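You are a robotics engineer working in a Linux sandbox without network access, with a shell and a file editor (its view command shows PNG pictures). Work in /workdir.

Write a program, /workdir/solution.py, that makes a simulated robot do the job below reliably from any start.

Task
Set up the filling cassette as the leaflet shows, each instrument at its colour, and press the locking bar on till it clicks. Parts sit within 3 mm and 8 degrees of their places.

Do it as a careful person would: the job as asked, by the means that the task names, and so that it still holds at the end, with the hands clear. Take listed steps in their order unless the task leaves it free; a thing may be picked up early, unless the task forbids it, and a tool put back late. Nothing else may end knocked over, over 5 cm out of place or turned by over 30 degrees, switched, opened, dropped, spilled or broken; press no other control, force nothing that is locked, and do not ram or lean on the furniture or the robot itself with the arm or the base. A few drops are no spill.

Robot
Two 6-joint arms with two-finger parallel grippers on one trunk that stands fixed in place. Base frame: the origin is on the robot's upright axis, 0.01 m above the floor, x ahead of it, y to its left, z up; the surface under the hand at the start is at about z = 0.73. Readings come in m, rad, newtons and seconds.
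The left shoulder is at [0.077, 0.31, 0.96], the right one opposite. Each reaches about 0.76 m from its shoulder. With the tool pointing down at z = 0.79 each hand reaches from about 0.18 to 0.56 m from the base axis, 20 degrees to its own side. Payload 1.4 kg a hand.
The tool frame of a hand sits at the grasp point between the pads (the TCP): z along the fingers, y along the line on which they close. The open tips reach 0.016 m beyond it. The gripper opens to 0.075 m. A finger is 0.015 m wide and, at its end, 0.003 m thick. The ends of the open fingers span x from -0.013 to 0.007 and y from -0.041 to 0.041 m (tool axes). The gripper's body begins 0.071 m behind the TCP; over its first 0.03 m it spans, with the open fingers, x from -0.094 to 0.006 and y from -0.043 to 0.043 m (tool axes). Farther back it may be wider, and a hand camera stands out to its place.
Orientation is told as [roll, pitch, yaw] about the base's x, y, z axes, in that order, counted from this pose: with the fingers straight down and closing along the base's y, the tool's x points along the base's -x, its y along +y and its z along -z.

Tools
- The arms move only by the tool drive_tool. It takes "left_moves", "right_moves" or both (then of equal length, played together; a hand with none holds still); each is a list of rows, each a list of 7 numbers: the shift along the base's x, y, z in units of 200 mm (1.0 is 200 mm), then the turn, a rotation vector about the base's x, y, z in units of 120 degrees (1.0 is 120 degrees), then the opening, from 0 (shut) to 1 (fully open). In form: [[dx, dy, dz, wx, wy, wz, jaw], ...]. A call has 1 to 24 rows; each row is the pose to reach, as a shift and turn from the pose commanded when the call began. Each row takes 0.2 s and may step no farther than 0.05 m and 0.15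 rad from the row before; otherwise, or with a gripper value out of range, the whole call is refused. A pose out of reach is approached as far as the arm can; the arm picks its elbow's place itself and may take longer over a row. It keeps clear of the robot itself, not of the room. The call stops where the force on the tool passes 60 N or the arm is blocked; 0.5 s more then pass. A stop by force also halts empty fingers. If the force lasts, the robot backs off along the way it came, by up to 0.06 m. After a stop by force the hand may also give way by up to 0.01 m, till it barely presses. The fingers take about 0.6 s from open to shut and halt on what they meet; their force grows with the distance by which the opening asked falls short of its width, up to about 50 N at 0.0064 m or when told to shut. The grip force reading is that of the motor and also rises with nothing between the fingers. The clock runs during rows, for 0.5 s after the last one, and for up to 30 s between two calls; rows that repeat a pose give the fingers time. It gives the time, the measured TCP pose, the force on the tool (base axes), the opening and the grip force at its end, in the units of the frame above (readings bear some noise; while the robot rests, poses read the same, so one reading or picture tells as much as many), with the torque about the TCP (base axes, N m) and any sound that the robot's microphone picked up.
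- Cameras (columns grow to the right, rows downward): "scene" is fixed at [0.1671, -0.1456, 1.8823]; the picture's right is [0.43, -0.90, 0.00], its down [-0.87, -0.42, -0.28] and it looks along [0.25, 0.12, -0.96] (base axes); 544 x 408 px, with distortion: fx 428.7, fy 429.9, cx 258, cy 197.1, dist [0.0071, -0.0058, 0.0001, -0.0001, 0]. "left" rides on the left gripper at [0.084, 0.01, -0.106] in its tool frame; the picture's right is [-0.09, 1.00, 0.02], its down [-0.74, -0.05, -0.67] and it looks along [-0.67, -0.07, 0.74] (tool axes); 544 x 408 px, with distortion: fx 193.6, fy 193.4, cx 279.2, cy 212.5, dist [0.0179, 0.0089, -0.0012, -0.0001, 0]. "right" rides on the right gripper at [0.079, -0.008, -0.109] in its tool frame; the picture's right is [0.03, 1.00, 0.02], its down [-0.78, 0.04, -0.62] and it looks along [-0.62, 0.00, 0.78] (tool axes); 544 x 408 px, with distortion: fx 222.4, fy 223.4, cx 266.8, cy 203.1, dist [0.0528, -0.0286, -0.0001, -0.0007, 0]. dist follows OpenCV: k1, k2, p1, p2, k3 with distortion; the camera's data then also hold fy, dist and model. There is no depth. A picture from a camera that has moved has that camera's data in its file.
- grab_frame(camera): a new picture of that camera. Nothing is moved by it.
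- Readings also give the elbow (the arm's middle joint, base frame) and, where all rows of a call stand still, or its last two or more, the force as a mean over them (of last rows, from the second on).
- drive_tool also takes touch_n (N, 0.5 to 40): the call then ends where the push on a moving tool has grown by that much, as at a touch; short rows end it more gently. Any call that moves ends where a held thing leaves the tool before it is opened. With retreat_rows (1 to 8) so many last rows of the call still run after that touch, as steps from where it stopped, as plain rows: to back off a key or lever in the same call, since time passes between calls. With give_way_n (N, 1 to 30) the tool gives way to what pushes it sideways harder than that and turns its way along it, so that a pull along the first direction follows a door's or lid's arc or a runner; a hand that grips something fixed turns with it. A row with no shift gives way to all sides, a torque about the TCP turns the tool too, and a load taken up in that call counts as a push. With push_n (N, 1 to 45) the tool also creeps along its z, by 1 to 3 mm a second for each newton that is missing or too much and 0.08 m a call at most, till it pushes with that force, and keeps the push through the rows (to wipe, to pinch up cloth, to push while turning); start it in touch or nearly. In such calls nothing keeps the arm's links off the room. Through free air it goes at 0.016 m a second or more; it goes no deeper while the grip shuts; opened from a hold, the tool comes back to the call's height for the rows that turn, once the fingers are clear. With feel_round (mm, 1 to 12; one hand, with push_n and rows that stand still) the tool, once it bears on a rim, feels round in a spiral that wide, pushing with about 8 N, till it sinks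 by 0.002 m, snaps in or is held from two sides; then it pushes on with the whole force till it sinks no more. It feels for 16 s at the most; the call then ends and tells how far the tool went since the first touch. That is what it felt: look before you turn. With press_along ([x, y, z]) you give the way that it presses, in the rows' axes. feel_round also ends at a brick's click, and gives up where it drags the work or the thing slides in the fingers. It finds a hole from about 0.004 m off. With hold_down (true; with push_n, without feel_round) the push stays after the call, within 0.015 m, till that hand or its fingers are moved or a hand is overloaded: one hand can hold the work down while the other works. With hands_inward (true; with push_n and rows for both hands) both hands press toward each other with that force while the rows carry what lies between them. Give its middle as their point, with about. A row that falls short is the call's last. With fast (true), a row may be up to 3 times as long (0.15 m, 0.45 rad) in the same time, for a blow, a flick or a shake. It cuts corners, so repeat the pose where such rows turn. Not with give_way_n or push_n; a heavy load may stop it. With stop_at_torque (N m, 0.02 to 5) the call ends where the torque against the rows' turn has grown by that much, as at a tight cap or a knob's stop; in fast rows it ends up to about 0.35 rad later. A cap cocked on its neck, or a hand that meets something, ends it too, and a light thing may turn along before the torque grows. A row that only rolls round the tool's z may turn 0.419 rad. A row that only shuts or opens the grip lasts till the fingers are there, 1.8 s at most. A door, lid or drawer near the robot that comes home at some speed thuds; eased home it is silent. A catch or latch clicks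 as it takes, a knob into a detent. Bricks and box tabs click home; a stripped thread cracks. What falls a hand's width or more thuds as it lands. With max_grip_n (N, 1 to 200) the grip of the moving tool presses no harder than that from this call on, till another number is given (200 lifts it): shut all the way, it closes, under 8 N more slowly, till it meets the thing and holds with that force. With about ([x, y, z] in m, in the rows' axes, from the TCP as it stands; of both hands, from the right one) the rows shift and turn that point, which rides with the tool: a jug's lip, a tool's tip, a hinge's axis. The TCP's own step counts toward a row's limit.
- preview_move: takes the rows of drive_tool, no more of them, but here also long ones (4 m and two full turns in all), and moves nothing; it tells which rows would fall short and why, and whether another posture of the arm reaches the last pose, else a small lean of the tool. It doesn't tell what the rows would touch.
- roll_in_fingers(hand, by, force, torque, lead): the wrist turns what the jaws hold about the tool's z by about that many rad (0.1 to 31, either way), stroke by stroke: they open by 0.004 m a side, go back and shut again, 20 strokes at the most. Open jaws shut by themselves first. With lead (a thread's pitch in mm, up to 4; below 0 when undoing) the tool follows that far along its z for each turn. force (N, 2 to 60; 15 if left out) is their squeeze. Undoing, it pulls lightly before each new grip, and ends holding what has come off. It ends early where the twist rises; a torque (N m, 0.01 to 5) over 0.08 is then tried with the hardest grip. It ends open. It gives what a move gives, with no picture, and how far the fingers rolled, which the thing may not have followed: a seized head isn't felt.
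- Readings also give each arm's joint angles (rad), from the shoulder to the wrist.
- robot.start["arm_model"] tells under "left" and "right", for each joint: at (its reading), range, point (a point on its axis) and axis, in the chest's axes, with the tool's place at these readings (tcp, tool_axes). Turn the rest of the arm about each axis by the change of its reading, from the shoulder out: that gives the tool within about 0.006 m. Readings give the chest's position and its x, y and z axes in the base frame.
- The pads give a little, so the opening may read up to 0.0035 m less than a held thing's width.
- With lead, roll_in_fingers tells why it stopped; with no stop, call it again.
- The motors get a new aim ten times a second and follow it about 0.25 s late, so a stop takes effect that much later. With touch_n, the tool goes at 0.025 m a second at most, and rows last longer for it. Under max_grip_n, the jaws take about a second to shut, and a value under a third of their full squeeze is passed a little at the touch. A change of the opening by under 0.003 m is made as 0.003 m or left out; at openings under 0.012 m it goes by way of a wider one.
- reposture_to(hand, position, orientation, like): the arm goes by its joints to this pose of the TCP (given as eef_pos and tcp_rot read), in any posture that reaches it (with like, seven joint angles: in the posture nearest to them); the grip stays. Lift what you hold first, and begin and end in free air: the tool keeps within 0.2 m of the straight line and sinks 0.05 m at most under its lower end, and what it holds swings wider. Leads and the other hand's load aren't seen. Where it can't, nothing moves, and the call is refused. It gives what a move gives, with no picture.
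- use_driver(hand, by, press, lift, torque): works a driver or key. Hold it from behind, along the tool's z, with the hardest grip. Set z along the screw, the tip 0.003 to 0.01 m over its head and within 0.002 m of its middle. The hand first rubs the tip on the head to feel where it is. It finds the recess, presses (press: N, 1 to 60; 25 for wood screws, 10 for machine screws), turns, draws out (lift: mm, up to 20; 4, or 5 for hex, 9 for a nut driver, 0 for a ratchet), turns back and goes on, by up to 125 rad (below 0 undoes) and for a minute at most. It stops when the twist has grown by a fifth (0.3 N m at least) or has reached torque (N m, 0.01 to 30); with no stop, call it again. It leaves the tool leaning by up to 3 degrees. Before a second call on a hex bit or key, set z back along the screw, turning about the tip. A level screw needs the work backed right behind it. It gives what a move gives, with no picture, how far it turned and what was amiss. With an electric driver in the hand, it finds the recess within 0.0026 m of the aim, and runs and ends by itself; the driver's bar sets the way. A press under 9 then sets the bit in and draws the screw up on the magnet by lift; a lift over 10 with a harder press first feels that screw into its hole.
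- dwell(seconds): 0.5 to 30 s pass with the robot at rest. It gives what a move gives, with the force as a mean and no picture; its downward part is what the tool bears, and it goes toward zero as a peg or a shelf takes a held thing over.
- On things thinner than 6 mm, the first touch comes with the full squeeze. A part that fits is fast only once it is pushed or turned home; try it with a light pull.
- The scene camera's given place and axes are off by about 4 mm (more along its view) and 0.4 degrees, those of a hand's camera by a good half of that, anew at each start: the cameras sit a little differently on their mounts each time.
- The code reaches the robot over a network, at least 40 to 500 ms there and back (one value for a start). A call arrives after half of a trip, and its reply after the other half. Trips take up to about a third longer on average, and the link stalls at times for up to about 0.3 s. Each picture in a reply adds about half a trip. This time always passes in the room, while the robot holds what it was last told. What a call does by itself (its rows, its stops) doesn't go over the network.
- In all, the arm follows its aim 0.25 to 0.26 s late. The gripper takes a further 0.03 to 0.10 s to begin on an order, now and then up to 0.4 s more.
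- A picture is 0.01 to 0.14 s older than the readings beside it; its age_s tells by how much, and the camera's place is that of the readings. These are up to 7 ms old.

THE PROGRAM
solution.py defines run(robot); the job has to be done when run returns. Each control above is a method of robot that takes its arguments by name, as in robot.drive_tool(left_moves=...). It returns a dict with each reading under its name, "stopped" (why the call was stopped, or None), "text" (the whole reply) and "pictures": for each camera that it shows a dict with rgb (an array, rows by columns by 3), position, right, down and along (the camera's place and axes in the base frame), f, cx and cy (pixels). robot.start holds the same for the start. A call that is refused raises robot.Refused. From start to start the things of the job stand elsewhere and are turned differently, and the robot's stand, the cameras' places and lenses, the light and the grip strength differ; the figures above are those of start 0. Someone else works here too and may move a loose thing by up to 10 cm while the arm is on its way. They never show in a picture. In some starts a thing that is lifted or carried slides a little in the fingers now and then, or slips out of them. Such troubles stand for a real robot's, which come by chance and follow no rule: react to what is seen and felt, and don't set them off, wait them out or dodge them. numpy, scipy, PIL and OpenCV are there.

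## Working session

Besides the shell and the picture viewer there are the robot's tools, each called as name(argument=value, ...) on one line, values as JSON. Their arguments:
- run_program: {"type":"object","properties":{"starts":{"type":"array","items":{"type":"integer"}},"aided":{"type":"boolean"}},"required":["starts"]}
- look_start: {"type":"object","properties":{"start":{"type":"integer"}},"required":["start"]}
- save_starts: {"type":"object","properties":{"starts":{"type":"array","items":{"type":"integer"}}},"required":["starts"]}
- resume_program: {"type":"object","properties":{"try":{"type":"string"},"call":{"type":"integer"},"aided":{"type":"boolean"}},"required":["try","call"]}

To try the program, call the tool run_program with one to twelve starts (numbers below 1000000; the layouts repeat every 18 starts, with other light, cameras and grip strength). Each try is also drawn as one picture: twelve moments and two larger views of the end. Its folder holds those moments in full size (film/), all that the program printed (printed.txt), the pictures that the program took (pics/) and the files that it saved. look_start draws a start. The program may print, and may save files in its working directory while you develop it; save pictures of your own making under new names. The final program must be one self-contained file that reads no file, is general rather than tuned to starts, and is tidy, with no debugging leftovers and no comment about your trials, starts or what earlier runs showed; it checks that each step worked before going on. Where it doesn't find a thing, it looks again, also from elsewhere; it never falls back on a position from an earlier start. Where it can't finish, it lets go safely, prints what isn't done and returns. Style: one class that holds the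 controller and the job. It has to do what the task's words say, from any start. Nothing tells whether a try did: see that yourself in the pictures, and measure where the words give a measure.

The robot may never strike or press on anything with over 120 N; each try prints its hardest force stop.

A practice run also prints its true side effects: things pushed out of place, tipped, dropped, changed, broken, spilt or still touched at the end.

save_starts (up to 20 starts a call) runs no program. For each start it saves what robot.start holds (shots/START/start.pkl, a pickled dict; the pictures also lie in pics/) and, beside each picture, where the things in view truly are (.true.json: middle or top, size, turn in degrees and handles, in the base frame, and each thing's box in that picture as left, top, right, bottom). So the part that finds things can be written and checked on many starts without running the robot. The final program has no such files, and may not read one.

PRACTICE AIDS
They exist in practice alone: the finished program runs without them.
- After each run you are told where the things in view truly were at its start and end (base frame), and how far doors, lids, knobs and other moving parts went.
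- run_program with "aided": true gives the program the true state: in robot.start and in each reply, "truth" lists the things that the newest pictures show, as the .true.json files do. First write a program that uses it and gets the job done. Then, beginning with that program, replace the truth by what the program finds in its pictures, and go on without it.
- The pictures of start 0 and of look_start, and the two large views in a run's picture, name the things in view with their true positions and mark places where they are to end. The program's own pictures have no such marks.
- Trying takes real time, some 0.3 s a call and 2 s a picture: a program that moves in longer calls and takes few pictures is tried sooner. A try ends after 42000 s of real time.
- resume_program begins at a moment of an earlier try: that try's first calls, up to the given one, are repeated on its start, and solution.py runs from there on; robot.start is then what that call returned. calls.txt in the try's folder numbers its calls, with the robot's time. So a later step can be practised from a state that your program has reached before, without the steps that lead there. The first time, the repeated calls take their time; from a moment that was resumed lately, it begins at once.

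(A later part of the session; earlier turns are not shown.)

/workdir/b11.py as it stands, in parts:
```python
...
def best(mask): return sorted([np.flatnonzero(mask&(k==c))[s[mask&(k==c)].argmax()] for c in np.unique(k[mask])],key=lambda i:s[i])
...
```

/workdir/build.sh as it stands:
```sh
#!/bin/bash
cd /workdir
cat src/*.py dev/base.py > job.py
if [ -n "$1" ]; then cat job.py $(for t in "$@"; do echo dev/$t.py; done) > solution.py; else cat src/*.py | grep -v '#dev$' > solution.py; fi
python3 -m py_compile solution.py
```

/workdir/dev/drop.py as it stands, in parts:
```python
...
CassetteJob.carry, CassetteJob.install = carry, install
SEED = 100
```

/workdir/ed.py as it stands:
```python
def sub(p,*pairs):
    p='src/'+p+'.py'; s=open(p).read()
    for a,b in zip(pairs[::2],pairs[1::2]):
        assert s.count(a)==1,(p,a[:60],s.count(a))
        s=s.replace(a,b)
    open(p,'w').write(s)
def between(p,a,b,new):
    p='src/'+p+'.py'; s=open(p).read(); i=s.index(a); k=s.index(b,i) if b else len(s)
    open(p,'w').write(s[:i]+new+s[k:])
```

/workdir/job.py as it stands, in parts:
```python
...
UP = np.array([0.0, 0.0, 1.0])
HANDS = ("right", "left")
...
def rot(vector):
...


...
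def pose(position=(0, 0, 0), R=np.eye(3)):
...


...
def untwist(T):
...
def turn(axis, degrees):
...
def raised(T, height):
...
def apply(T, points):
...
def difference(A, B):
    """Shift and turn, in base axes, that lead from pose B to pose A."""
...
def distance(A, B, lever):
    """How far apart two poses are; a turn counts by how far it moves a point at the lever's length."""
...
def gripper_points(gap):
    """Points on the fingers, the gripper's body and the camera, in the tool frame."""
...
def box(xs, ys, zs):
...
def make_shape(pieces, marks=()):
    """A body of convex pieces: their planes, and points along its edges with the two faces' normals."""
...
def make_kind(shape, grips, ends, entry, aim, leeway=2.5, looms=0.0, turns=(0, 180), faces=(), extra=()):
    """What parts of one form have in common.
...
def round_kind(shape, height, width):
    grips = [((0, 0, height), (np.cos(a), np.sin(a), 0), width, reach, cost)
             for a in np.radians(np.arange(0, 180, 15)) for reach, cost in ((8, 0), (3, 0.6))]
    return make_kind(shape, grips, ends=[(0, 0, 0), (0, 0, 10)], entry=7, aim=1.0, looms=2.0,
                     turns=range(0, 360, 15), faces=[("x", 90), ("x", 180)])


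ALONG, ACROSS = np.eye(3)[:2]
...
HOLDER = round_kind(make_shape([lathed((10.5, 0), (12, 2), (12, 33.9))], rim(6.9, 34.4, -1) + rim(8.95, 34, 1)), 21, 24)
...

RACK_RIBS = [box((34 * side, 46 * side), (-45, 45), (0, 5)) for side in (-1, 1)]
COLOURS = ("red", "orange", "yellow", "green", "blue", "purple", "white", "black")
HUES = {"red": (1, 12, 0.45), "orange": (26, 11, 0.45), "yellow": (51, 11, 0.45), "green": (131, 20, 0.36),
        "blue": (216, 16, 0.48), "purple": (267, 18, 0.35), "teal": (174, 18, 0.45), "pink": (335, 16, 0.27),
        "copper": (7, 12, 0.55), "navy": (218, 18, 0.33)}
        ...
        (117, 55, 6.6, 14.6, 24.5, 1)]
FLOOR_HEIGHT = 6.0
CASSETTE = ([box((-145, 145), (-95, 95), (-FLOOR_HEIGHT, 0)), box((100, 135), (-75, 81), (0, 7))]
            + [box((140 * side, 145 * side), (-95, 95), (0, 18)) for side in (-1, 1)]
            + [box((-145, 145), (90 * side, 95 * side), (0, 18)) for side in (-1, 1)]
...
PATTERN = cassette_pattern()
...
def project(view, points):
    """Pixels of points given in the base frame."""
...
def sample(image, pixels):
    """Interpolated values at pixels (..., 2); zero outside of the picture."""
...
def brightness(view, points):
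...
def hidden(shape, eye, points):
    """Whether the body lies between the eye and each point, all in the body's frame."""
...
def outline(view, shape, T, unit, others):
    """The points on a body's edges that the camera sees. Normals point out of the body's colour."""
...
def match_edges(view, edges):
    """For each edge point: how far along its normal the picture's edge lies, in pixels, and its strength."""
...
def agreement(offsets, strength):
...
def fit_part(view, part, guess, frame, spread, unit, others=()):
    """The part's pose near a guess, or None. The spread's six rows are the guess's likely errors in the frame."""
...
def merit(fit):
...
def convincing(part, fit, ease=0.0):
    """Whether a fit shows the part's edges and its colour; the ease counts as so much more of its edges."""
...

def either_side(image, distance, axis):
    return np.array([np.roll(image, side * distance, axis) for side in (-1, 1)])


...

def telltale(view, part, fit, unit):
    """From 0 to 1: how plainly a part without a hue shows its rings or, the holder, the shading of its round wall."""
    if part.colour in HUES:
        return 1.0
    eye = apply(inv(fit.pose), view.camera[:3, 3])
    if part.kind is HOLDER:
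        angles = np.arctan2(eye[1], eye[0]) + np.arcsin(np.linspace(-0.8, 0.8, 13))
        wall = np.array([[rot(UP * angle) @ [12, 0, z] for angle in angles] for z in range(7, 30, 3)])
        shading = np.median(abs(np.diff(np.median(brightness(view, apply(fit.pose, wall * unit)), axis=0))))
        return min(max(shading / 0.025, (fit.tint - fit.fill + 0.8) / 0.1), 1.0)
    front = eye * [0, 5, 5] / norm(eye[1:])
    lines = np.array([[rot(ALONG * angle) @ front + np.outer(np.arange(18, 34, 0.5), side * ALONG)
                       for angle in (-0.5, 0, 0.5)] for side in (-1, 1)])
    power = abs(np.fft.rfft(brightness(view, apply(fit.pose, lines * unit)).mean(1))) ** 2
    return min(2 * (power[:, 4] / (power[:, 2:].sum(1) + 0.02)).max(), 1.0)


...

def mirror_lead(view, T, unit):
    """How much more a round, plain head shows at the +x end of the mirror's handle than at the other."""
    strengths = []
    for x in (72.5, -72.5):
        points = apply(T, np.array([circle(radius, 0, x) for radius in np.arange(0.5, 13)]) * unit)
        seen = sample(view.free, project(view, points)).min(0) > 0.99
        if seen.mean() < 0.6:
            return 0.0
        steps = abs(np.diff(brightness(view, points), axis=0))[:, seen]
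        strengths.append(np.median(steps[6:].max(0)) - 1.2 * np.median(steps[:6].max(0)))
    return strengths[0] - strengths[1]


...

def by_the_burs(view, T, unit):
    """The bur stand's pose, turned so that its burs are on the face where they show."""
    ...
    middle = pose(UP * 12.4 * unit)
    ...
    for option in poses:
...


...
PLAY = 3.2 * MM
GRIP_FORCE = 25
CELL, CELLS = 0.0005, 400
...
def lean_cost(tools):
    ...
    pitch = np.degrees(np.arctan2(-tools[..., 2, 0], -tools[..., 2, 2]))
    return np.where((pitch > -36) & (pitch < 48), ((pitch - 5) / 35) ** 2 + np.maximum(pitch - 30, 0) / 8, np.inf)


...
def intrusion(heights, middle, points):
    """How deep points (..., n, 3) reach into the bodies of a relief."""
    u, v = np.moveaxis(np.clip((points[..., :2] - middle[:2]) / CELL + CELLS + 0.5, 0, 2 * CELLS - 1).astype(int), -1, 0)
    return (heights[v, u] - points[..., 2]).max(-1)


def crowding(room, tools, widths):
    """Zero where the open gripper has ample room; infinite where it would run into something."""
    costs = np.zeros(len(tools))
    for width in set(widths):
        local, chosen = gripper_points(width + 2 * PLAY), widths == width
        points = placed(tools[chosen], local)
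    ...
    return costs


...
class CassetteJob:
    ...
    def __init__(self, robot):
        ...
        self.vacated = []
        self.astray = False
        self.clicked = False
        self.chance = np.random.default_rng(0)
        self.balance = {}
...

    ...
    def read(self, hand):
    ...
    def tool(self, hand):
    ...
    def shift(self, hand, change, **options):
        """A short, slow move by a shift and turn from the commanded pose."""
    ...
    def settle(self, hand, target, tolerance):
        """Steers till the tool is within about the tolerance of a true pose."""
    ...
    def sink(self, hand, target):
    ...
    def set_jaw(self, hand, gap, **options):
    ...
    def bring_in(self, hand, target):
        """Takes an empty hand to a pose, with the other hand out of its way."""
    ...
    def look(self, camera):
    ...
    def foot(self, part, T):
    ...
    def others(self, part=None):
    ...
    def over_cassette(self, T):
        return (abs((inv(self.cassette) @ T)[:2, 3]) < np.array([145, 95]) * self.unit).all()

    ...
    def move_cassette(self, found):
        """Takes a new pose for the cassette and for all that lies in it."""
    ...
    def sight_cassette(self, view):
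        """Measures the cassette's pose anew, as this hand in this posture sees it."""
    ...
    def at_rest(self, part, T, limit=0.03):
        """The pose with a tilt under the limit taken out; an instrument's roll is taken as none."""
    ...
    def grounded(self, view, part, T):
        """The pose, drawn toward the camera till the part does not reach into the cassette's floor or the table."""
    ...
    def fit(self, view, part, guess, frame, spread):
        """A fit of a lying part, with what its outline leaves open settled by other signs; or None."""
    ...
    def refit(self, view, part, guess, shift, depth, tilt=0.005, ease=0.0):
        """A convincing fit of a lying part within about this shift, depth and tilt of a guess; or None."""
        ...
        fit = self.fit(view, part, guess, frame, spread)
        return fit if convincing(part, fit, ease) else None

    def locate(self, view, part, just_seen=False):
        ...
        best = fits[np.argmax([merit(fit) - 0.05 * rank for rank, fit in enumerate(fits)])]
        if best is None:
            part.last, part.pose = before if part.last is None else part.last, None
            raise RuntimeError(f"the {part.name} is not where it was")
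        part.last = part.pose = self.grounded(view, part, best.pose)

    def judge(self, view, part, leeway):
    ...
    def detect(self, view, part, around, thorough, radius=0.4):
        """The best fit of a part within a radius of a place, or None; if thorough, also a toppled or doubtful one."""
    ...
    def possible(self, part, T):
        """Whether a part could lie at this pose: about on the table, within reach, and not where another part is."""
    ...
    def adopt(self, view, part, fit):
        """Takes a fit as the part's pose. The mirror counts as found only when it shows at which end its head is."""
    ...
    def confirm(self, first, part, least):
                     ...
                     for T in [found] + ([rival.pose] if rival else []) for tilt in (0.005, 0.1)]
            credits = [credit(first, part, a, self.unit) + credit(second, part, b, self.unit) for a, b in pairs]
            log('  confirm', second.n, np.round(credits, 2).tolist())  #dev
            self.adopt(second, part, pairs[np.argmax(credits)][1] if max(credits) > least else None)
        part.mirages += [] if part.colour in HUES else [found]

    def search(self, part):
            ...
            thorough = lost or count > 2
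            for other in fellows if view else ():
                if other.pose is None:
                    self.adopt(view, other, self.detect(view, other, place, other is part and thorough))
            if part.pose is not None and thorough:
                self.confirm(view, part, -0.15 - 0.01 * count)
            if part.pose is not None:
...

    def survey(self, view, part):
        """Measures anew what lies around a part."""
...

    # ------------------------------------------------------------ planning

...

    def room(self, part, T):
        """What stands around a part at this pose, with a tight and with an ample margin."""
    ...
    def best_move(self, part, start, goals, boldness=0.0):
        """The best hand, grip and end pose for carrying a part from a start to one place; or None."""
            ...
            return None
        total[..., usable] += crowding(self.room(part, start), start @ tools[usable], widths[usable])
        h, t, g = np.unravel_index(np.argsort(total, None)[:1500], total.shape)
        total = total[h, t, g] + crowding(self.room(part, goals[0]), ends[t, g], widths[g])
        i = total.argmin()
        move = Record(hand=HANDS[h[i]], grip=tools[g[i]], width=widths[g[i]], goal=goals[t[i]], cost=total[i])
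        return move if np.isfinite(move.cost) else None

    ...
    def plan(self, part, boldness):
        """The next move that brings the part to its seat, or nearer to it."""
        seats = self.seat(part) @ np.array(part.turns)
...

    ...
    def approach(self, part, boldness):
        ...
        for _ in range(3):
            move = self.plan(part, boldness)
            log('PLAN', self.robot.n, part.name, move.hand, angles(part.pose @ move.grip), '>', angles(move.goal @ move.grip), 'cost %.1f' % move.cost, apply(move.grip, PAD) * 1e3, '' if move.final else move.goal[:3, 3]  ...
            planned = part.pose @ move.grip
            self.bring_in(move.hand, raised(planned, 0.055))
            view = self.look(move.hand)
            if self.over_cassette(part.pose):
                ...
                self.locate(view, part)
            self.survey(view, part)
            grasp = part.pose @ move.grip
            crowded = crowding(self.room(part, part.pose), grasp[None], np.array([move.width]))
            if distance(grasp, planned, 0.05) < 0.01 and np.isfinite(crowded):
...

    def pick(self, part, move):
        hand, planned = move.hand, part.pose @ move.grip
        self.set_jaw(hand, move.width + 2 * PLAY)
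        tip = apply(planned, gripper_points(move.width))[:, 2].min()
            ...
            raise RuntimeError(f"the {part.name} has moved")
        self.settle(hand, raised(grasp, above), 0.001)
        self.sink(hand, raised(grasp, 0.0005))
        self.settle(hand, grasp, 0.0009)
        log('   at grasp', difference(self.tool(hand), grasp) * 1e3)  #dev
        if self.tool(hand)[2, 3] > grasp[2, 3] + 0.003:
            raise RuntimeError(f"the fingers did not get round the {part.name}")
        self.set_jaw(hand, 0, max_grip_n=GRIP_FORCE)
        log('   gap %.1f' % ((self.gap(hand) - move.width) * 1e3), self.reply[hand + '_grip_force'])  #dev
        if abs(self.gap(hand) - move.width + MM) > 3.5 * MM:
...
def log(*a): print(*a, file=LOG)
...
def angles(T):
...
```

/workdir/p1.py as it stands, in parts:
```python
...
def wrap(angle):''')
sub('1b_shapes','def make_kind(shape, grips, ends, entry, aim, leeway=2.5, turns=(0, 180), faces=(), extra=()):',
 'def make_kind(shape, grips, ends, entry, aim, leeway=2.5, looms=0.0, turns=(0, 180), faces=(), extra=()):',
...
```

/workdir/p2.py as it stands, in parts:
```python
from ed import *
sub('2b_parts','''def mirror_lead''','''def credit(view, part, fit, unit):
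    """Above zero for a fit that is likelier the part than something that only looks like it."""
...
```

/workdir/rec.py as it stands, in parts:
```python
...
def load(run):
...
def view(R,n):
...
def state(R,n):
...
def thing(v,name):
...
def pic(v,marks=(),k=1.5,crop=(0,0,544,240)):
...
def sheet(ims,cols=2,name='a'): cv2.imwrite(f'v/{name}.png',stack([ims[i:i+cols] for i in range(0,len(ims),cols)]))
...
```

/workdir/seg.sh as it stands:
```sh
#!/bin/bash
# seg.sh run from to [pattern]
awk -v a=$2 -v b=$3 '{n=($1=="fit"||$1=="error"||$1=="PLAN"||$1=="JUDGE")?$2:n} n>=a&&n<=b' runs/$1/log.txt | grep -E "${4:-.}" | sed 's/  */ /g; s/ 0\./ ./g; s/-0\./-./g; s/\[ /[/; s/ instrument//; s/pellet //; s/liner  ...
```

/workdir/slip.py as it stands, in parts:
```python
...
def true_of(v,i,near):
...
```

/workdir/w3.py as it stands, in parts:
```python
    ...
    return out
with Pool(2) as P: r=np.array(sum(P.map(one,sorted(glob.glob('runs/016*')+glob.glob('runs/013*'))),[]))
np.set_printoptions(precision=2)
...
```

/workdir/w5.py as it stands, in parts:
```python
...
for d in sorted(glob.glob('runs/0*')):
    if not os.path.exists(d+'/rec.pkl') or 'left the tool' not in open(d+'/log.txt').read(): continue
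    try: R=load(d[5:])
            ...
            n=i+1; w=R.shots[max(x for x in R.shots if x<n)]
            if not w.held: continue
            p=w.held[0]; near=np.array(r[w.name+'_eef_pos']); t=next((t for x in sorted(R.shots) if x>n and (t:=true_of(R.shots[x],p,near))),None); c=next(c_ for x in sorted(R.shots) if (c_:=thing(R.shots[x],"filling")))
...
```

```bash
cd /workdir && grep -h STOPPED runs/*/log.txt | cut -d' ' -f5- | cut -c1-60 | sort | uniq -c; sed -i "s/'left the tool'/'left the'/g" w5.py; python3 w5.py | sed 's/array//; s/  */ /g'; ./seg.sh 017_start21 392 392 'fit 392 pellet' | sort -t' ' -k13,13r | head -8
```

```text
      1 stopped in row 10 (left hand): the held thing left the tool;
      1 stopped in row 12 (right hand): the held thing left the tool
      4 stopped in row 2 (right hand): the force on the tool changed
      1 stopped in row 2 (right hand): the held thing left the tool;
      3 stopped in row 3 (left hand): the force on the tool changed 
     25 stopped in row 3 (right hand): the force on the tool changed
      1 stopped in row 3 (right hand): the force on the tool passed 
      4 stopped in row 4 (left hand): the force on the tool passed i
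      1 stopped in row 5 (left hand): the held thing left the tool; 
      1 stopped in row 5 (right hand): the held thing left the tool;
      1 stopped in row 6 (left hand): the held thing left the tool; 
      1 stopped in row 8 (left hand): the held thing left the tool; 
      1 stopped in row 9 (right hand): the held thing left the tool;
 fit 392 holder [3.8 -5. -6.7 .9 .1 83.5] sh 1.00 e .32 t .05 f .85 NO
 fit 392 holder [4.5 -3.4 -9.1 -135.6 -18.6 55.2] sh .92 e .13 t .06 f .86 NO
 fit 392 holder [1.9 -1.5 -2.8 -.5 .1 . ] sh 1.00 e .19 t .07 f .88 NO
 fit 392 holder [6.2 -1. -4.4 -1.3 -108.1 -. ] sh 1.00 e .19 t .07 f .88 NO
 fit 392 holder [.4 1.6 -2.2 -.7 -. . ] sh .96 e .17 t .08 f .88 NO
 fit 392 holder [9.7 3.8 -7.7 80.2 -209.4 -. ] sh .91 e .16 t .08 f .88 NO
```

```bash
cd /workdir && sed -i "s/if not w.held: continue/if not w.held: w=copy.copy(w); w.held=(min(range(14),key=lambda q:(lambda t:norm(t['centre']-w.tool[:3,3]) if t else 9)(true_of(w,q,w.tool[:3,3]))),)/" w5.py; python3 w5.py | sed 's/array//; s/  */ /g'; cat > w6.py <<'EOF'
from rec import *
R=load('017_start21'); ims=[]
for n in (376,380,390,392,394):
    j,v=state(R,n); x,y=project(v,np.array([.348,-.365,.753])).astype(int); print(n,x,y); x=np.clip(x,35,509); y=np.clip(y,35,373); ims.append(pic(v,k=4,crop=(x-35,y-35,x+35,y+35)))
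sheet(ims,5)
EOF
python3 w6.py
```

```text
012_start0 145 orange 9 from [350 -59 21] hand [283 -55 78] to (([263, -51, 21]), 178, 105)
012_start0 401 black 15 from [292 -57 21] hand [158 0 79] to (([191, -43, 18]), 32, 105)
013_start13 424 white 13 from [-388 -40 21] hand [-225 -24 76] to (([-274, -20, 21]), 8, 75)
013_start17 385 pellet 23 from [374 57 24] hand [224 -10 76] to (([192, -23, 18]), 178, 90)
014_start3 2132 orange 2 from [-79 0 17] hand [-86 -10 38] to (([-78, -1, 17]), 179, 16)
014_start9 707 red bur 9 from [227 124 26] hand [229 40 82] to (([238, 81, 30]), 172, 14)
016_start45 104 red mir 12 from [-265 -18 21] hand [-213 -35 83] to (([-264, -25, 21]), 8, 15)
016_start48 335 pellet 23 from [ -14 -472 27] hand [ -6 -419 86] to (([ -30, -446, 24]), 32, 74)
376 209 160
380 200 78
390 166 195
392 269 166
394 146 132
```

View /workdir/v/a.png

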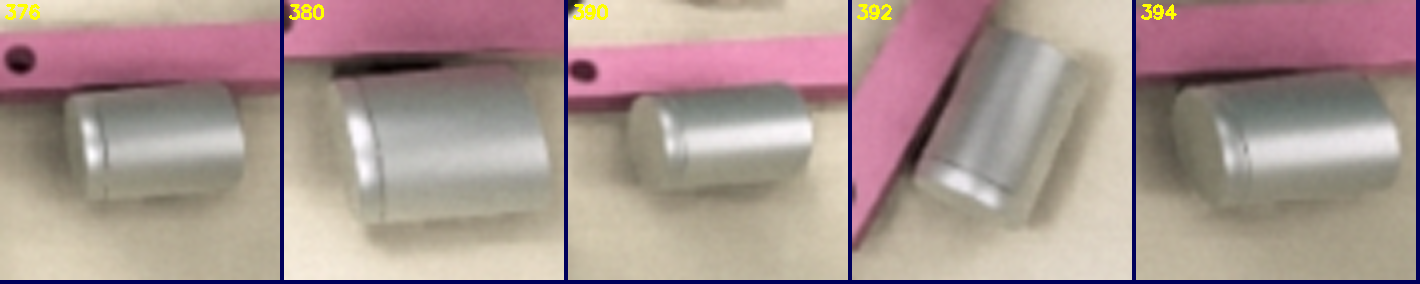

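```bash
cd /workdir && cat > h1.py <<'EOF'
# views in which the holder lies toppled or is lost
from slip import *
out=[]
for d in sorted(glob.glob('runs/01[3467]*')):
    R=load(d[5:]); per={}; L=open(d+'/log.txt').read()
    for n in sorted(R.shots):
        v=R.shots[n]
        if v.name=='scene' or v.held or n<60 or 'fit %d pellet'%n not in L or v.parts[10][1]: continue
        t=true_of(v,10,0)
        if v.parts[10][0] is not None and t and t['tilt']<20: continue
        if v.tool[2,3]<R.table+.045: continue
        key=t and tuple(np.round(np.array(t['centre'])*100)); per[key]=per.get(key,0)+1
        if per[key]>(12 if t else 3): continue
        c=v.camera[:3,3]; s=v.tool[:3,:3]@[-.33,0,.94]; aim=(c+s*(R.table+.02-c[2])/s[2])[:2]
        out.append(dict(run=d[5:],n=n,i=10,aim=aim,R=Record(shots={n:v},unit=R.unit,table=R.table,arms=R.arms)))
out+=[o for o in pickle.load(open('b1.pkl','rb')) if o['i']==10 and o.get('first')]
pickle.dump(out,open('h1.pkl','wb')); print(len(out))
EOF
cat > h2.py <<'EOF'
from slip import *
from multiprocessing import Pool
import job
cv2.setNumThreads(1)
B=pickle.load(open('h1.pkl','rb'))
def one(k):
    o=B[k]; j,v=state(o['R'],o['n']); p=j.parts[10]; t=true_of(v,10,0); fits=[]; out=[]
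    job.log_fit=lambda v,p,g,f: fits.append(f)
    j.detect(v,p,o['aim'],True); c=thing(v,'filling'); off=np.r_[v.cassette[:2,3]-c['centre'][:2],0] if c else np.zeros(3)
    for f in fits:
        if f and f.edge>.22 and f.share>.5 and j.possible(p,f.pose):
            f.d=norm((apply(f.pose,UP*17*j.unit)-t['centre']-off)[:2])*1e3 if t else 999; f.k=k; f.t=t; out.append(f)
    return out
with Pool(2) as P: r=P.map(one,range(len(B)),1)
pickle.dump(r,open('h2.pkl','wb'))
EOF
python3 h1.py; OMP_NUM_THREADS=1 nohup python3 h2.py > h2.out 2>&1 &
cd /workdir; cat > p3.py <<'EOF'
from ed import *
sub('1b_shapes','''    return make_kind(shape, grips, ends=[(0, 0, 0), (0, 0, 10)]''','''    grips.append(((0, 0, shape.corners.max() / 2), UP, shape.corners.max(), 4, 1))
    return make_kind(shape, grips, ends=[(0, 0, 0), (0, 0, 10)]''',
'''
RACK_RIBS =''','''WALL = Record(kind=Record(shape=make_shape([box((-60, 60), (-1, 1), (0, 17))]),
                          grips=[((x, 0, 14), ACROSS, 5, 3, abs(x) / 50) for x in range(-50, 55, 26)]))

RACK_RIBS =''')
sub('2b_parts','''def either_side(image, distance, axis):
    return np.array([np.roll(image, side * distance, axis)''','''def either_side(image, pixels, axis):
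    return np.array([np.roll(image, side * pixels, axis)''')
sub('2c_plan','''def crowding(room, tools, widths):''','''def crowding(room, tools, openings):''',
'''    for width in set(widths):
        local, chosen = gripper_points(width + 2 * PLAY), widths == width''','''    for opening in set(openings):
        local, chosen = gripper_points(opening), openings == opening''',
'''    return np.where((pitch > -36) & (pitch < 48), ((pitch''','''    allowed = (pitch > -36) & (pitch < 48) & (tools[..., 2, 2] < -0.6)
    return np.where(allowed, ((pitch''',
'''    u, v = np.moveaxis(np.clip((points[..., :2] - middle[:2]) / CELL + CELLS + 0.5, 0, 2 * CELLS - 1).astype(int), -1, 0)
    return (heights[v, u] - points''','''    cells = np.clip((points[..., :2] - middle[:2]) / CELL + CELLS + 0.5, 0, 2 * CELLS - 1).astype(int)
    return (heights[cells[..., 1], cells[..., 0]] - points''')
sub('3b_job','''        total[..., usable] += crowding(self.room(part, start), start @ tools[usable], widths[usable])
''','''        room = self.room(part, start)
        for play, cost in ((PLAY, 0), (PLAY / 2, 3)):
            crowded = cost + crowding(room, start @ tools[usable], widths[usable] + 2 * play)
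            if np.isfinite(crowded).any():
                break
        total[..., usable] += crowded
''','ends[t, g], widths[g])','ends[t, g], widths[g] + 2 * PLAY)',
'''        move = Record(hand=HANDS[h[i]], grip=tools[g[i]], width=widths[g[i]], goal=goals[t[i]], cost=total[i])
''','''        move = Record(hand=HANDS[h[i]], grip=tools[g[i]], width=widths[g[i]], opening=widths[g[i]] + 2 * play,
                      goal=goals[t[i]], cost=total[i])
''','''        if best is None:
            raise RuntimeError(f"no grip brings the {part.name} to its place")
        best.final, best.guided = best is final, self.over_cassette(best.goal)
        best.relative = inv(self.cassette) @ best.goal
''','''        if best:
            best.final, best.guided = best is final, self.over_cassette(best.goal)
            best.relative = inv(self.cassette) @ best.goal
''','or nearer to it."""','or nearer to it; or None."""')
sub('3c_job','''            move = self.plan(part, boldness)
''','''            move = self.plan(part, boldness)
            if move is None:
                self.make_room(part)
                raise RuntimeError(f"no grip brings the {part.name} to its place")
''','np.array([move.width]))','np.array([move.opening]))','self.set_jaw(hand, move.width + 2 * PLAY)','self.set_jaw(hand, move.opening)',
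'''    def pick(self''','''    def make_room(self, part):
        """Takes the cassette by its wall and draws it a little away from a part that lies against it."""
        points = apply(inv(self.cassette) @ part.pose, part.kind.shape.points * self.unit)
        away = np.clip(points.mean(0)[:2], -OUTLINE * self.unit, OUTLINE * self.unit) - points.mean(0)[:2]
        if not 0 < norm(away) < 0.026 or self.nudges > 1:
            return
        change = pose(self.cassette[:3, :2] @ away / norm(away) * 0.014)
        walls = [self.cassette @ pose(ACROSS * y * self.unit) for y in (-93, 93)]
        moves = [move for T in walls if (move := self.best_move(WALL, T, (change @ T)[None]))]
        if moves:
            move = min(moves, key=lambda option: option.cost)
            hand, grip = move.hand, inv(change @ self.cassette) @ move.goal @ move.grip
            log('ROOM', self.robot.n, hand, angles(self.cassette @ grip), change[:3, 3] * 1e3)  #dev
            self.bring_in(hand, raised(self.cassette @ grip, 0.035))
            self.sight_cassette(self.look(hand))
            self.set_jaw(hand, move.opening)
            self.close_on(hand, self.cassette @ grip, 0.012)
            self.shift(hand, untwist(change))
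            self.move_cassette(change @ self.cassette)
            self.nudges += 1

    def close_on(self, hand, grasp, above):
        """Lowers the open fingers from this height to a grasp, and shuts them."""
        self.settle(hand, raised(grasp, above), 0.001)
        self.sink(hand, raised(grasp, 0.0005))
        self.settle(hand, grasp, 0.0009)
        log('   at grasp', difference(self.tool(hand), grasp) * 1e3)  #dev
        if self.tool(hand)[2, 3] > grasp[2, 3] + 0.003:
            raise RuntimeError("the fingers met something on their way down")
        self.set_jaw(hand, 0, max_grip_n=GRIP_FORCE)

    def pick(self''')
between('3c_job','''        self.settle(hand, raised(grasp, above), 0.001)
        self.sink(hand, raised(grasp, 0.0005))
        self.settle(hand, grasp, 0.0009)
        log('   at grasp', difference(self.tool(hand), grasp) * 1e3)  #dev
        if self.tool(hand)[2, 3] > grasp[2, 3] + 0.003:
            raise RuntimeError(f"the fingers did not''',"        log('   gap",'''        self.close_on(hand, grasp, above)
''')
sub('3a_job','''        self.astray = False
        self.clicked''','''        self.astray = False
        self.nudges = 0
        self.clicked''')
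sub('1b_shapes','FLOOR_HEIGHT = 6.0\n','FLOOR_HEIGHT = 6.0\nOUTLINE = np.array([145, 95])\n')
sub('3b_job','np.array([145, 95]) * self.unit','OUTLINE * self.unit')
EOF
python3 p3.py; python3 --version; cat g3.py
```

```text
190
Python 3.13.15
# why is there no final move?  run:n:part
from rec import *
for a in sys.argv[1:]:
    r,n,i=a.split(':'); R=load(r); n=min(m for m in R.shots if m>=int(n)); j,v=state(R,n); p=j.parts[int(i)]
    if p.pose is None:
        m=max(x for x in R.shots if x<n); j,v=state(R,m); p=j.parts[int(i)]; t=[t for t in v.truth if p.name.split()[0] in t['name']][0]; j.detect(v,p,np.array(t['centre'][:2]),True)
    T=p.pose; tools,widths,costs=grips(p.kind,T,j.unit); seats=j.seat(p)@np.array(p.turns)
    f=lambda x:int(np.isfinite(x).sum()); reach=np.min([reach_cost(h,T@tools) for h in HANDS],0)+lean_cost(T@tools)+costs; cr=crowding(j.room(p,T),T@tools,widths)
    m=j.best_move(p,T,seats)
    print(a,(inv(j.cassette)@T)[:3,3]/j.unit,T[2,:3],'grips',f(costs),'reach',f(reach),'room',f(cr+costs),'both',f(reach+cr),'final',m and round(m.cost,1),'foot %.1f'%((j.foot(p,T)-j.table)*1e3))
    if p.kind is RAIL: print([(inv(j.cassette)@q.pose)[:3,3]/j.unit for q in j.parts[:2]])
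```

```bash
cd /workdir && cat > h3.py <<'EOF'
from slip import *
from multiprocessing import Pool
cv2.setNumThreads(1)
B=pickle.load(open('h1.pkl','rb')); F=pickle.load(open('h2.pkl','rb'))
def one(k):
    o=B[k]; j,v=state(o['R'],o['n']); p=j.parts[10]; out=[]; u=j.unit
    pf=fit_part(v,PATTERN,j.cassette,v.tool,np.diag([.002]*3+[.005]*3),u,j.others(p)); ag=pf and agreement(*match_edges(v,pf.edges))
    for f in F[k]:
        T=f.pose; eye=apply(inv(T),v.camera[:3,3]); a=np.arctan2(eye[1],eye[0])+np.arcsin(np.linspace(-.8,.8,13))
        pts=np.array([[(12*np.cos(b),12*np.sin(b),z) for b in a] for z in np.arange(0,34.1,.5)])*u; L=brightness(v,apply(T,pts))
        W=L[16:53:3]; prof=np.median(W,0); rgb=sample(v.rgb,project(v,apply(T,pts[16:53:3]))); sat=np.median((rgb.max(-1)-rgb.min(-1))/(rgb.max(-1)+12))
        see=0
        if pf:
            b=hidden(p.kind.shape,eye/u,apply(inv(T),pf.edges.points)/u)*pf.edges.weights; see=ag@b/(b.sum()+6)
        out.append(dict(k=k,d=f.d,e=f.edge,ring=f.tint-f.fill+.8,fill=f.fill,sh=f.share,z=T[2,2],shade=np.median(abs(np.diff(prof))),res=np.mean(abs(W-prof)),sat=sat,see=see,
          side=norm(eye[:2])/norm(eye),rng=norm(eye),dz=abs(np.cos(np.radians(f.t['tilt']))-T[2,2]) if f.t else 9,h=j.foot(p,T)-j.table,axial=L.mean(1),T=T,inc=j.over_cassette(T),conv=convincing(p,f)))
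    return out
with Pool(2) as P: r=sum(P.map(one,range(len(B)),4),[])
pickle.dump({a:np.array([x[a] for x in r]) for a in r[0]},open('h3.pkl','wb'))
EOF
while pgrep -f h2.py >/dev/null; do sleep 5; [ $SECONDS -gt 560 ] && exit; done; cat h2.out
```

```text
(no output)
```

```bash
cd /workdir; while [ ! -f h2.pkl ]; do sleep 5; done; sleep 3; OMP_NUM_THREADS=1 python3 h3.py; cat > h4.py <<'EOF'
import pickle,numpy as np
np.set_printoptions(precision=3,suppress=True,linewidth=200)
D=pickle.load(open('h3.pkl','rb')); globals().update(D)
good=(d<14)&(dz<.3); ghost=d>40; s=e+ring+fill
def best(m,s): return np.array([np.flatnonzero(m&(k==x))[s[m&(k==x)].argmax()] for x in np.unique(k[m])])
if __name__=='__main__':
  for name,m in (('up',good&(z>.7)),('lying',good&(abs(z)<.7)),('inv',good&(z<-.7)),('g-in',ghost&inc&conv),('g-out',ghost&~inc&conv)):
    b=best(m,s); print(name,len(b))
    print('  ',*['%s %s'%(a,np.percentile(D[a][b],[3,25,75,97]).round(3 if a in('shade','res') else 2)) for a in ('e','ring','fill','shade','res','sat','see','sh')])
EOF
python3 h4.py | sed 's/0\././g; s/  */ /g'
```

```text
multiprocessing.pool.RemoteTraceback: 
"""
Traceback (most recent call last):
  File "/workdir/h3.py", line 8, in one
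    for f in F[k]:
             ~^^^
TypeError: 'numpy.float64' object is not iterable
"""

The above exception was the direct cause of the following exception:

Traceback (most recent call last):
  File "/workdir/h3.py", line 18, in <module>
    with Pool(2) as P: r=sum(P.map(one,range(len(B)),4),[])
                             ~~~~~^^^^^^^^^^^^^^^^^^^^^
TypeError: 'numpy.float64' object is not iterable
Traceback (most recent call last):
  File "/workdir/h4.py", line 3, in <module>
    D=pickle.load(open('h3.pkl','rb')); globals().update(D)
                  ~~~~^^^^^^^^^^^^^^^
FileNotFoundError: [Errno 2] No such file or directory: 'h3.pkl'
```

```bash
cd /workdir; ls -la h2.pkl; for i in $(seq 110); do ps aux | grep -q "[p]ython3 h2.py" || break; sleep 5; done; ls -la h2.pkl; cat h2.out
```

```text
-rw-r--r-- 1 agent agent 380 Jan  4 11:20 h2.pkl
-rw-r--r-- 1 agent agent 380 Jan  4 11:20 h2.pkl
```

```bash
cd /workdir; for i in $(seq 100); do [ $(stat -c %s h2.pkl) -gt 1000 ] && break; sleep 5; done; sleep 3; ls -la h2.pkl; OMP_NUM_THREADS=1 python3 h3.py 2>&1 | tail -2; python3 h4.py 2>&1 | sed 's/0\././g; s/  */ /g'
```

```text
-rw-r--r-- 1 agent agent 37616828 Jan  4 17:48 h2.pkl
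up 24
 e [.43 .55 .69 .76] ring [.02 .06 .15 .18] fill [.74 .82 .88 .92] shade [.005 .009 .022 .034] res [.015 .019 .038 .05 ] sat [.02 .12 .14 .15] see [. . . .14] sh [.55 .84 1. 1. ]
lying 48
 e [.34 .5 .71 .8 ] ring [-. . . .18] fill [.68 .83 .91 .95] shade [.026 .058 .104 .185] res [.008 .013 .033 .154] sat [.03 .03 .06 .1 ] see [. . . .] sh [.71 .9 1. 1. ]
inv 3
 e [.4 .43 .48 .5 ] ring [. . . .] fill [.79 .83 .88 .88] shade [.024 .024 .026 .026] res [.017 .018 .024 .028] sat [.14 .14 .15 .15] see [. . . .] sh [.95 .97 1. 1. ]
g-in 64
 e [.31 .42 .56 .69] ring [. . . .09] fill [.72 .8 .88 .91] shade [. .01 .058 .17 ] res [.01 .025 .092 .203] sat [. .01 .04 .41] see [.22 .45 .66 .76] sh [.51 .7 1. 1. ]
g-out 149
 e [.29 .35 .49 .66] ring [-. . . .05] fill [.76 .88 .95 .98] shade [.001 .004 .015 .047] res [.004 .011 .04 .145] sat [.02 .08 .15 .32] see [. . . .52] sh [.53 .74 1. 1. ]
```

```bash
cd /workdir; cat > h5.py <<'EOF'
from h4 import *
B=pickle.load(open('h1.pkl','rb'))
np.set_printoptions(precision=2)
ly=abs(z)<.7
for name,sc in (('now',e+ring+fill-.8+np.where(z>.5,.2,np.where(z<-.5,.1,0))+.35*np.minimum(np.maximum(shade/.025,ring/.1),1)-1),
   ('new',e+ring+fill-.8+.2+.35*np.minimum(np.maximum(shade/np.where(ly,.06,.025),ring/.1),1)-1),
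   ('new2',e+ring+fill-.8+.2+.35*np.minimum(np.maximum((shade-.3*res)/np.where(ly,.05,.018),ring/.1),1)-1)):
    ok=conv&(see<.25); a=best(good&ok,sc); b=best(ghost&ok,sc); b=b[np.argsort(-sc[b])]; a=a[np.argsort(sc[a])]
    print(name,len(a),'true',sc[a][:14],'\n   ghosts',len(b),sc[b][:14],'\n',k[b][:8],z[b][:8],z[a][:14])
a=best(good&ly,e+.01*ring); last=None
for i in a:
    L=axial[i]; dark=np.minimum(L[:-6],L[6:])-L[3:-3]; zz=np.arange(0,34.1,.5)[3:-3]; lo=(zz>2.4)&(zz<8); hi=(zz>26)&(zz<31.6)
    sg=np.sign(T[i][:2,2]@[.3,1]); 
    if B[k[i]]['run']!=last: print('\n',B[k[i]]['run'],end=' '); last=B[k[i]]['run']
    print('%d(%.0f)'%(1e3*sg*(dark[lo].max()-dark[hi].max()),zz[(dark*(lo|hi)).argmax()]),end=' ')
EOF
python3 h5.py | sed 's/0\././g; s/  */ /g'
```

```text
now 68 true [-.18 -.17 -.16 -.13 -.12 -.12 -.1 -.1 -.09 -.05 -.04 -.03 -. . ] 
 ghosts 149 [.16 .1 .09 .06 .06 .04 .04 .04 .04 .03 .03 .03 .02 .01] 
 [178 183 171 143 181 18 120 172] [ .9 -.99 -1. .05 -.99 .88 .99 -1. ] [-. .99 .03 -.03 -. -.02 -.06 -. -. 1. .03 -. -1. -. ]
new 68 true [-.17 -.07 -.05 .02 .03 .03 .04 .04 .05 .06 .06 .06 .07 .08] 
 ghosts 149 [.26 .22 .2 .2 .19 .16 .14 .14 .13 .13 .11 .11 .1 .1 ] 
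 [143 178 183 116 171 181 172 186] [ .05 -1. -.99 -.04 -1. -.99 -1. -.99] [ .99 -.03 1. -. 1. -. 1. .03 -.05 -.04 1. 1. 1. -. ]
new2 68 true [-.19 -.07 -.05 . .02 .03 .04 .04 .06 .06 .06 .07 .08 .08] 
 ghosts 149 [.26 .22 .2 .19 .14 .13 .11 .1 .1 .1 .09 .09 .09 .07] 
 [143 178 116 171 172 118 181 184] [ .05 -1. -.04 -1. -1. -.08 -.99 -.99] [ 1. 1. -.03 -. -. 1. 1. .03 -.05 1. 1. 1. -. -.04]

 013_start17 -90(2) 10(8) 14(29) 7(4) -9(4) 3(30) 
 014_start4 -245(30) -115(30) -39(4) 7(31) -21(4) -119(30) -22(4) 11(31) -27(4) -91(4) -22(4) 0(31) 1(32) -50(4) 18(30) 9(30) -103(30) -182(30) -43(4) 2(30) -90(4) 
 014_start7 -28(30) 
 014_start8 -67(30) 46(5) -34(30) -13(26) 
 016_start48 17(6) 3(4) 2(7) -34(28) 
 017_start21 9(27) 4(30) -42(4) -26(4) 
 017_start23 7(2) 3(30) 
 017_start38 -6(6) -15(5) 21(30) -76(30) 0(2) -18(2) 
```

```bash
cd /workdir; cat > h6.py <<'EOF'
from rec import *
import h4; D=Record(**h4.D)
B=pickle.load(open('h1.pkl','rb')); ly=abs(D.z)<.7
sc=D.e+D.ring+D.fill-.8+.2+.35*np.minimum(np.maximum((D.shade-.3*D.res)/np.where(ly,.05,.018),D.ring/.1),1)-1
ok=D.conv&(D.see<.25); b=h4.best(h4.ghost&ok,sc); b=b[np.argsort(-sc[b])]; ims=[]
for i in b[:18]:
    o=B[D.k[i]]; j,v=state(o['R'],o['n']); T=D.T[i]; e=outline(v,HOLDER.shape,T,j.unit,()); x,y=project(v,apply(T,UP*.017)).astype(int); x=np.clip(x,32,512); y=np.clip(y,32,376); v.n=D.k[i]
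    ims.append(pic(v,[(e.pixels,(0,255,0))],2.4,(x-32,y-32,x+32,y+32)))
sheet(ims,9)
EOF
python3 h6.py
```

```text
(no output)
```

View /workdir/v/a.png

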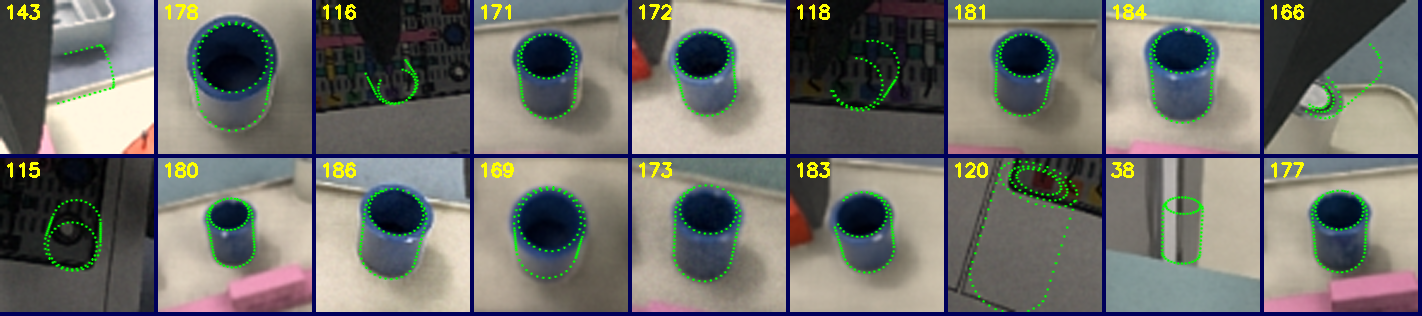

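```bash
cd /workdir; cat > p4.py <<'EOF'
from ed import *
between('2b_parts','def telltale(','def mirror_lead','''def wall_light(view, T, unit, heights):
    """The brightness of the holder's wall at these heights, from side to side."""
    eye = apply(inv(T), view.camera[:3, 3])
    angles = np.arctan2(eye[1], eye[0]) + np.arcsin(np.linspace(-0.8, 0.8, 13))
    return brightness(view, apply(T, np.array([[rot(UP * a) @ [12, 0, z] for a in angles] for z in heights]) * unit))


def telltale(view, part, fit, unit):
    """How plainly a part without a hue shows its rings or, the holder, the shading of its round wall; 1 is plain."""
    if part.kind is HOLDER:
        wall = wall_light(view, fit.pose, unit, np.arange(8, 27, 1.5))
        profile = np.median(wall, axis=0)
        shading = np.median(abs(np.diff(profile))) - 0.3 * abs(wall - profile).mean()
        return max(shading / (0.018 if abs(fit.pose[2, 2]) > 0.7 else 0.05), (fit.tint - fit.fill + 0.8) / 0.1, 0)
    eye = apply(inv(fit.pose), view.camera[:3, 3]) * [0, 1, 1]
    lines = np.array([[rot(ALONG * angle) @ eye * 5 / norm(eye) + np.outer(np.arange(18, 34, 0.5), side * ALONG)
                       for angle in (-0.5, 0, 0.5)] for side in (-1, 1)])
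    power = abs(np.fft.rfft(brightness(view, apply(fit.pose, lines * unit)).mean(1))) ** 2
    return 2 * (power[:, 4] / (power[:, 2:].sum(1) + 0.02)).max()


def credit(view, part, fit, unit):
    """Above zero for a fit that is likelier the part than something that only looks like it."""
    if fit is None:
        return -0.3
    stance = (0.2 * (part.kind is HOLDER), 0.2, 0.1)[round(fit.pose[2, 2])]
    signs = 1 if part.colour in HUES else min(telltale(view, part, fit, unit), 1)
    return merit(fit) + stance + 0.35 * signs - (1.2 if part.colour in COLOURS[6:] else 1.0)


''')
sub('2b_parts','''def by_the_burs''','''def by_the_seam(view, T, unit):
    """The toppled holder's pose, turned end for end if the seam near its foot shows at the other end."""
    depths = []
    for heights in (np.arange(1.5, 8, 0.5), np.arange(26.5, 33, 0.5)):
        light = wall_light(view, T, unit, heights).mean(1)
        depths.append((np.minimum(light[:-6], light[6:]) - light[3:-3]).max())
    return T @ pose(UP * 34 * unit) @ turn("x", 180) if depths[1] > max(depths[0], 0) + 0.015 else T


def by_the_burs''')
sub('3b_job','''        return fit if convincing(part, fit, ease) else None
''','''        return fit if convincing(part, fit, ease) and not self.sees_through(view, part, fit.pose) else None

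    def sees_through(self, view, part, T):
        """Whether the cassette's slots and rims, which pass for a part without a hue, show where it would hide them."""
        if part.colour in HUES:
            return False
        if "floor" not in view.maps:
            spread = np.diag([0.002] * 3 + [0.005] * 3)
            view.maps["floor"] = fit_part(view, PATTERN, self.cassette, view.tool, spread, self.unit, self.others(part))
        if view.maps["floor"] is None:
            return False
        edges, eye = view.maps["floor"].edges, apply(inv(T), view.camera[:3, 3]) / self.unit
        behind = hidden(part.kind.shape, eye, apply(inv(T), edges.points) / self.unit) * edges.weights
        return behind @ agreement(*match_edges(view, edges)) > (0.25 if part.kind is HOLDER else 0.4) * (behind.sum() + 6)
''','''        part.last = part.pose = self.grounded(view, part, best.pose)
''','''        if part.kind is HOLDER and abs(best.pose[2, 2]) < 0.7 and not just_seen:
            best.pose = by_the_seam(view, best.pose, self.unit)
        part.last = part.pose = self.grounded(view, part, best.pose)
''','''            credits = [credit(first, part, a, self.unit) + credit(second, part, b, self.unit) for a, b in pairs]
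''','''            credits = [credit(first, part, a, self.unit) + credit(second, part, b, self.unit)
                       - (10 * distance(a.pose, b.pose, 0.01) if a and b else 0.05) for a, b in pairs]
''','''            self.adopt(second, part, pairs[np.argmax(credits)][1] if max(credits) > least else None)
''','''            a, b = pairs[np.argmax(credits)] if max(credits) > least else (None, None)
            self.adopt(second if b else first, part, b or a)
''','-0.15 - 0.01 * count','-0.2 - 0.01 * count')
EOF
python3 p4.py; ./build.sh full drop; cat > b14.py <<'EOF'
from rec import *
import job
B=pickle.load(open('b1.pkl','rb')); r=np.load('b12.npy'); out={}
def see(j,view,part,T):
    j.sees_through(view,part,T)
    if view.maps['floor'] is None: return 0
    edges, eye = view.maps["floor"].edges, apply(inv(T), view.camera[:3, 3]) / j.unit
    behind = hidden(part.kind.shape, eye, apply(inv(T), edges.points) / j.unit) * edges.weights
    return behind @ agreement(*match_edges(view, edges))/(behind.sum()+6)
for k in np.unique(r[r[:,1]<10,0]).astype(int):
    o=B[k]; j,v=state(o['R'],o['n'])
    for a in r[r[:,0]==k]:
        T=a[14:].reshape(4,4)
        if j.over_cassette(T) and not 18<a[2]<65: out.setdefault((o['i'],a[2]<18),[]).append(see(j,v,j.parts[o['i']],T))
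for d in sorted(glob.glob('runs/016*')):
    R=load(d[5:])
    for l in open(d+'/log.txt'):
        w=l.split()
        if w[0]=='JUDGE' and w[2] in('white','black','pellet'):
            n=int(w[1]); j,v=state(R,n); i=8+['white','black','pellet'].index(w[2]); nx=R.shots[min(m for m in R.shots if m>n)]; out.setdefault((i,'seat'),[]).append(see(j,v,j.parts[i],nx.parts[i][0]))
np.set_printoptions(precision=2)
for k in out: print(k,len(out[k]),np.percentile(out[k],[0,10,50,90,100]))
EOF
python3 b14.py; sed -i 's/crowding(j.room(p,T),T@tools,widths)/crowding(j.room(p,T),T@tools,widths+2*PLAY)/; s/j.detect(v,p,np.array(t\[.centre.\]\[:2\]),True)/j.adopt(v,p,j.detect(v,p,np.array(t["centre"][:2]),True))/' g3.py; echo "    j.vacated=[(HANDLE if 1<i<10 else RAIL if i<2 else HOLDER,T) for i,T in enumerate(R.vacated[:11])]; m=j.plan(p,0); print('  plan',m and (m.hand,angles(p.pose@m.grip),angles(m.goal@m.grip),m.width,m.opening,m.cost))" >> g3.py; python3 g3.py 017_start23:336:10 017_start38:452:10 017_start21:391:10 017_start21:287:7 017_start19:247:6
```

```text
(9, np.False_) 43 [0.   0.   0.18 0.61 0.66]
(8, np.False_) 16 [0.2  0.21 0.32 0.6  0.63]
(8, np.True_) 23 [0.1  0.13 0.19 0.23 0.24]
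(9, np.True_) 8 [0.27 0.28 0.29 0.31 0.31]
(8, 'seat') 30 [0.07 0.09 0.12 0.27 0.33]
(9, 'seat') 38 [0.09 0.15 0.25 0.36 0.52]
(10, 'seat') 24 [0.09 0.17 0.23 0.28 0.33]Traceback (most recent call last):
  File "/workdir/g3.py", line 7, in <module>
    T=p.pose; tools,widths,costs=grips(p.kind,T,j.unit); seats=j.seat(p)@np.array(p.turns)
                                 ~~~~~^^^^^^^^^^^^^^^^^
  File "/workdir/job.py", line 888, in grips
    x, y, z = side * lying[:3, :3] @ axis
                     ~~~~~^^^^^^^^
TypeError: 'NoneType' object is not subscriptable
```

```bash
cd /workdir; cat > p5.py <<'EOF'
from ed import *
sub('3b_job','''which pass for a part without a hue, show where it would hide them."""
        if part.colour in HUES:''','''which may pass for the holder, show where it would hide them."""
        if part.kind is not HOLDER:''','(0.25 if part.kind is HOLDER else 0.4)','0.34')
EOF
python3 p5.py; ./build.sh full drop; cat > w7.py <<'EOF'
from slip import *
R=load('017_start23'); 
for n in (333,335):
    j,v=state(R,n); p=j.parts[10]; c=thing(v,'filling'); off=np.r_[v.cassette[:2,3]-c['centre'][:2],0] if c else 0
    for i in (10,11,13):
        t=true_of(v,i,0); q=j.parts[i]; print(i,(t['centre']+off)*1e3,t['yaw'],t['tilt'],None if q.pose is None else apply(q.pose,(q.kind.shape.corners.max(0)+q.kind.shape.corners.min(0))/2*j.unit)*1e3)
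    import job; fits=[]; job.log_fit=lambda v,p,g,f: fits.append(f); b=j.detect(v,p,np.array([.4746,-.295]),True,.04)
    for f in sorted(filter(None,fits),key=merit)[::-1][:4]: print('  ',f is b,apply(f.pose,UP*.017)*1e3,f.pose[:3,2],'e%.2f t%.2f sh%.2f'%(f.edge,f.tint,f.share),j.possible(p,f.pose),convincing(p,f))
EOF
python3 w7.py;  python3 g3.py 017_start38:452:10 017_start21:391:10 017_start21:287:7 017_start19:247:6
```

```text
10 [ 495.4 -314.3  761. ] 69.0 90 None
11 [ 533.4 -334.3  763. ] 90.0 0 [ 506.8 -327.1  759.7]
13 [ 460.4 -313.3  757. ] 92.0 90 [ 455.9 -308.9  754.4]
   False [ 494.9 -258.   762.1] [ 0.1 -0.1 -1. ] e0.47 t0.07 sh0.90 False True
   True [ 484.2 -314.5  759. ] [ 0.9 -0.4 -0. ] e0.50 t0.01 sh0.72 True True
   False [ 484.2 -314.5  759. ] [ 0.9 -0.4 -0. ] e0.50 t0.01 sh0.72 True True
   False [ 493.4 -318.8  761.5] [ 0. -0. -1.] e0.31 t0.09 sh1.00 False False
10 [ 495.4 -314.3  761. ] 69.0 90 [ 484.6 -314.7  758.9]
11 [ 533.4 -334.3  763. ] 90.0 0 [ 506.8 -327.1  759.7]
13 [ 460.4 -313.3  757. ] 92.0 90 [ 455.9 -308.9  754.4]
   False [ 490.5 -314.5  758.2] [ 0.9 -0.4  0. ] e0.82 t0.15 sh0.63 False True
   False [ 490.5 -314.5  758.2] [ 0.9 -0.4  0. ] e0.82 t0.15 sh0.63 False True
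   False [ 489.8 -314.1  757.9] [ 0.9 -0.3 -0. ] e0.71 t0.16 sh0.65 False True
   False [ 489.8 -314.1  757.9] [ 0.9 -0.3 -0. ] e0.71 t0.16 sh0.65 False True
017_start38:452:10 [158.4 -48.8   6.5] [-0.  1. -0.] grips 224 reach 118 room 17 both 17 final None foot 0.5
  plan ('right', 'yaw -81 pitch 0 roll 0', 'yaw -10 pitch 0 roll -0', np.float64(0.03158739310763248), np.float64(0.03798739310763248), np.float64(1.2128762911322808))
017_start21:391:10 [211.4 -32.9  11. ] [-0.  1. -0.] grips 224 reach 178 room 92 both 65 final None foot 6.0
  plan ('right', 'yaw -85 pitch -30 roll -0', 'yaw -50 pitch 36 roll -0', np.float64(0.0252380351223838), np.float64(0.0316380351223838), np.float64(5.29595820830757))
017_start21:287:7 [-154.5   -8.1   -1.4] [0. 0. 1.] grips 1600 reach 698 room 0 both 0 final None foot -0.5
  plan None
017_start19:247:6 [-150.2    6.8   -1.3] [0. 0. 1.] grips 1600 reach 648 room 0 both 0 final None foot -0.5
  plan None
```

```bash
cd /workdir; cat > p6.py <<'EOF'
from ed import *
between('3b_job','    def survey(','    # ------------------------------------------------------------ planning','''    def survey(self, view, part, place):
        """Measures anew the loose parts that lie around a part's place."""
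        for other in self.others(part):
            if not other.seated and norm(other.pose[:2, 3] - place) < 0.08:
                fit = self.refit(view, other, other.pose, 0.003, 0.005, ease=0.03)
                if fit and fit.share > 0.5:
                    other.pose = self.at_rest(other, fit.pose)
                elif not fit and outline(view, other.kind.shape, other.pose, self.unit, ()).share > 0.7:
                    fit = self.detect(view, other, other.pose[:2, 3], other.colour in HUES, 0.12)
                    if fit:
                        self.adopt(view, other, fit)

''')
sub('3b_job','''            for other in fellows if view else ():
''','''            if view and lost:
                self.survey(view, part, place)
            for other in sorted(fellows if view else (), key=lambda fellow: fellow.colour not in HUES):
''')
sub('3c_job','self.survey(view, part)','self.survey(view, part, part.pose[:2, 3])')
EOF
python3 p6.py; sed -i 's/^SEED = 100/SEED = 100/' dev/drop.py; ./build.sh full drop
```

```text
(no output)
```

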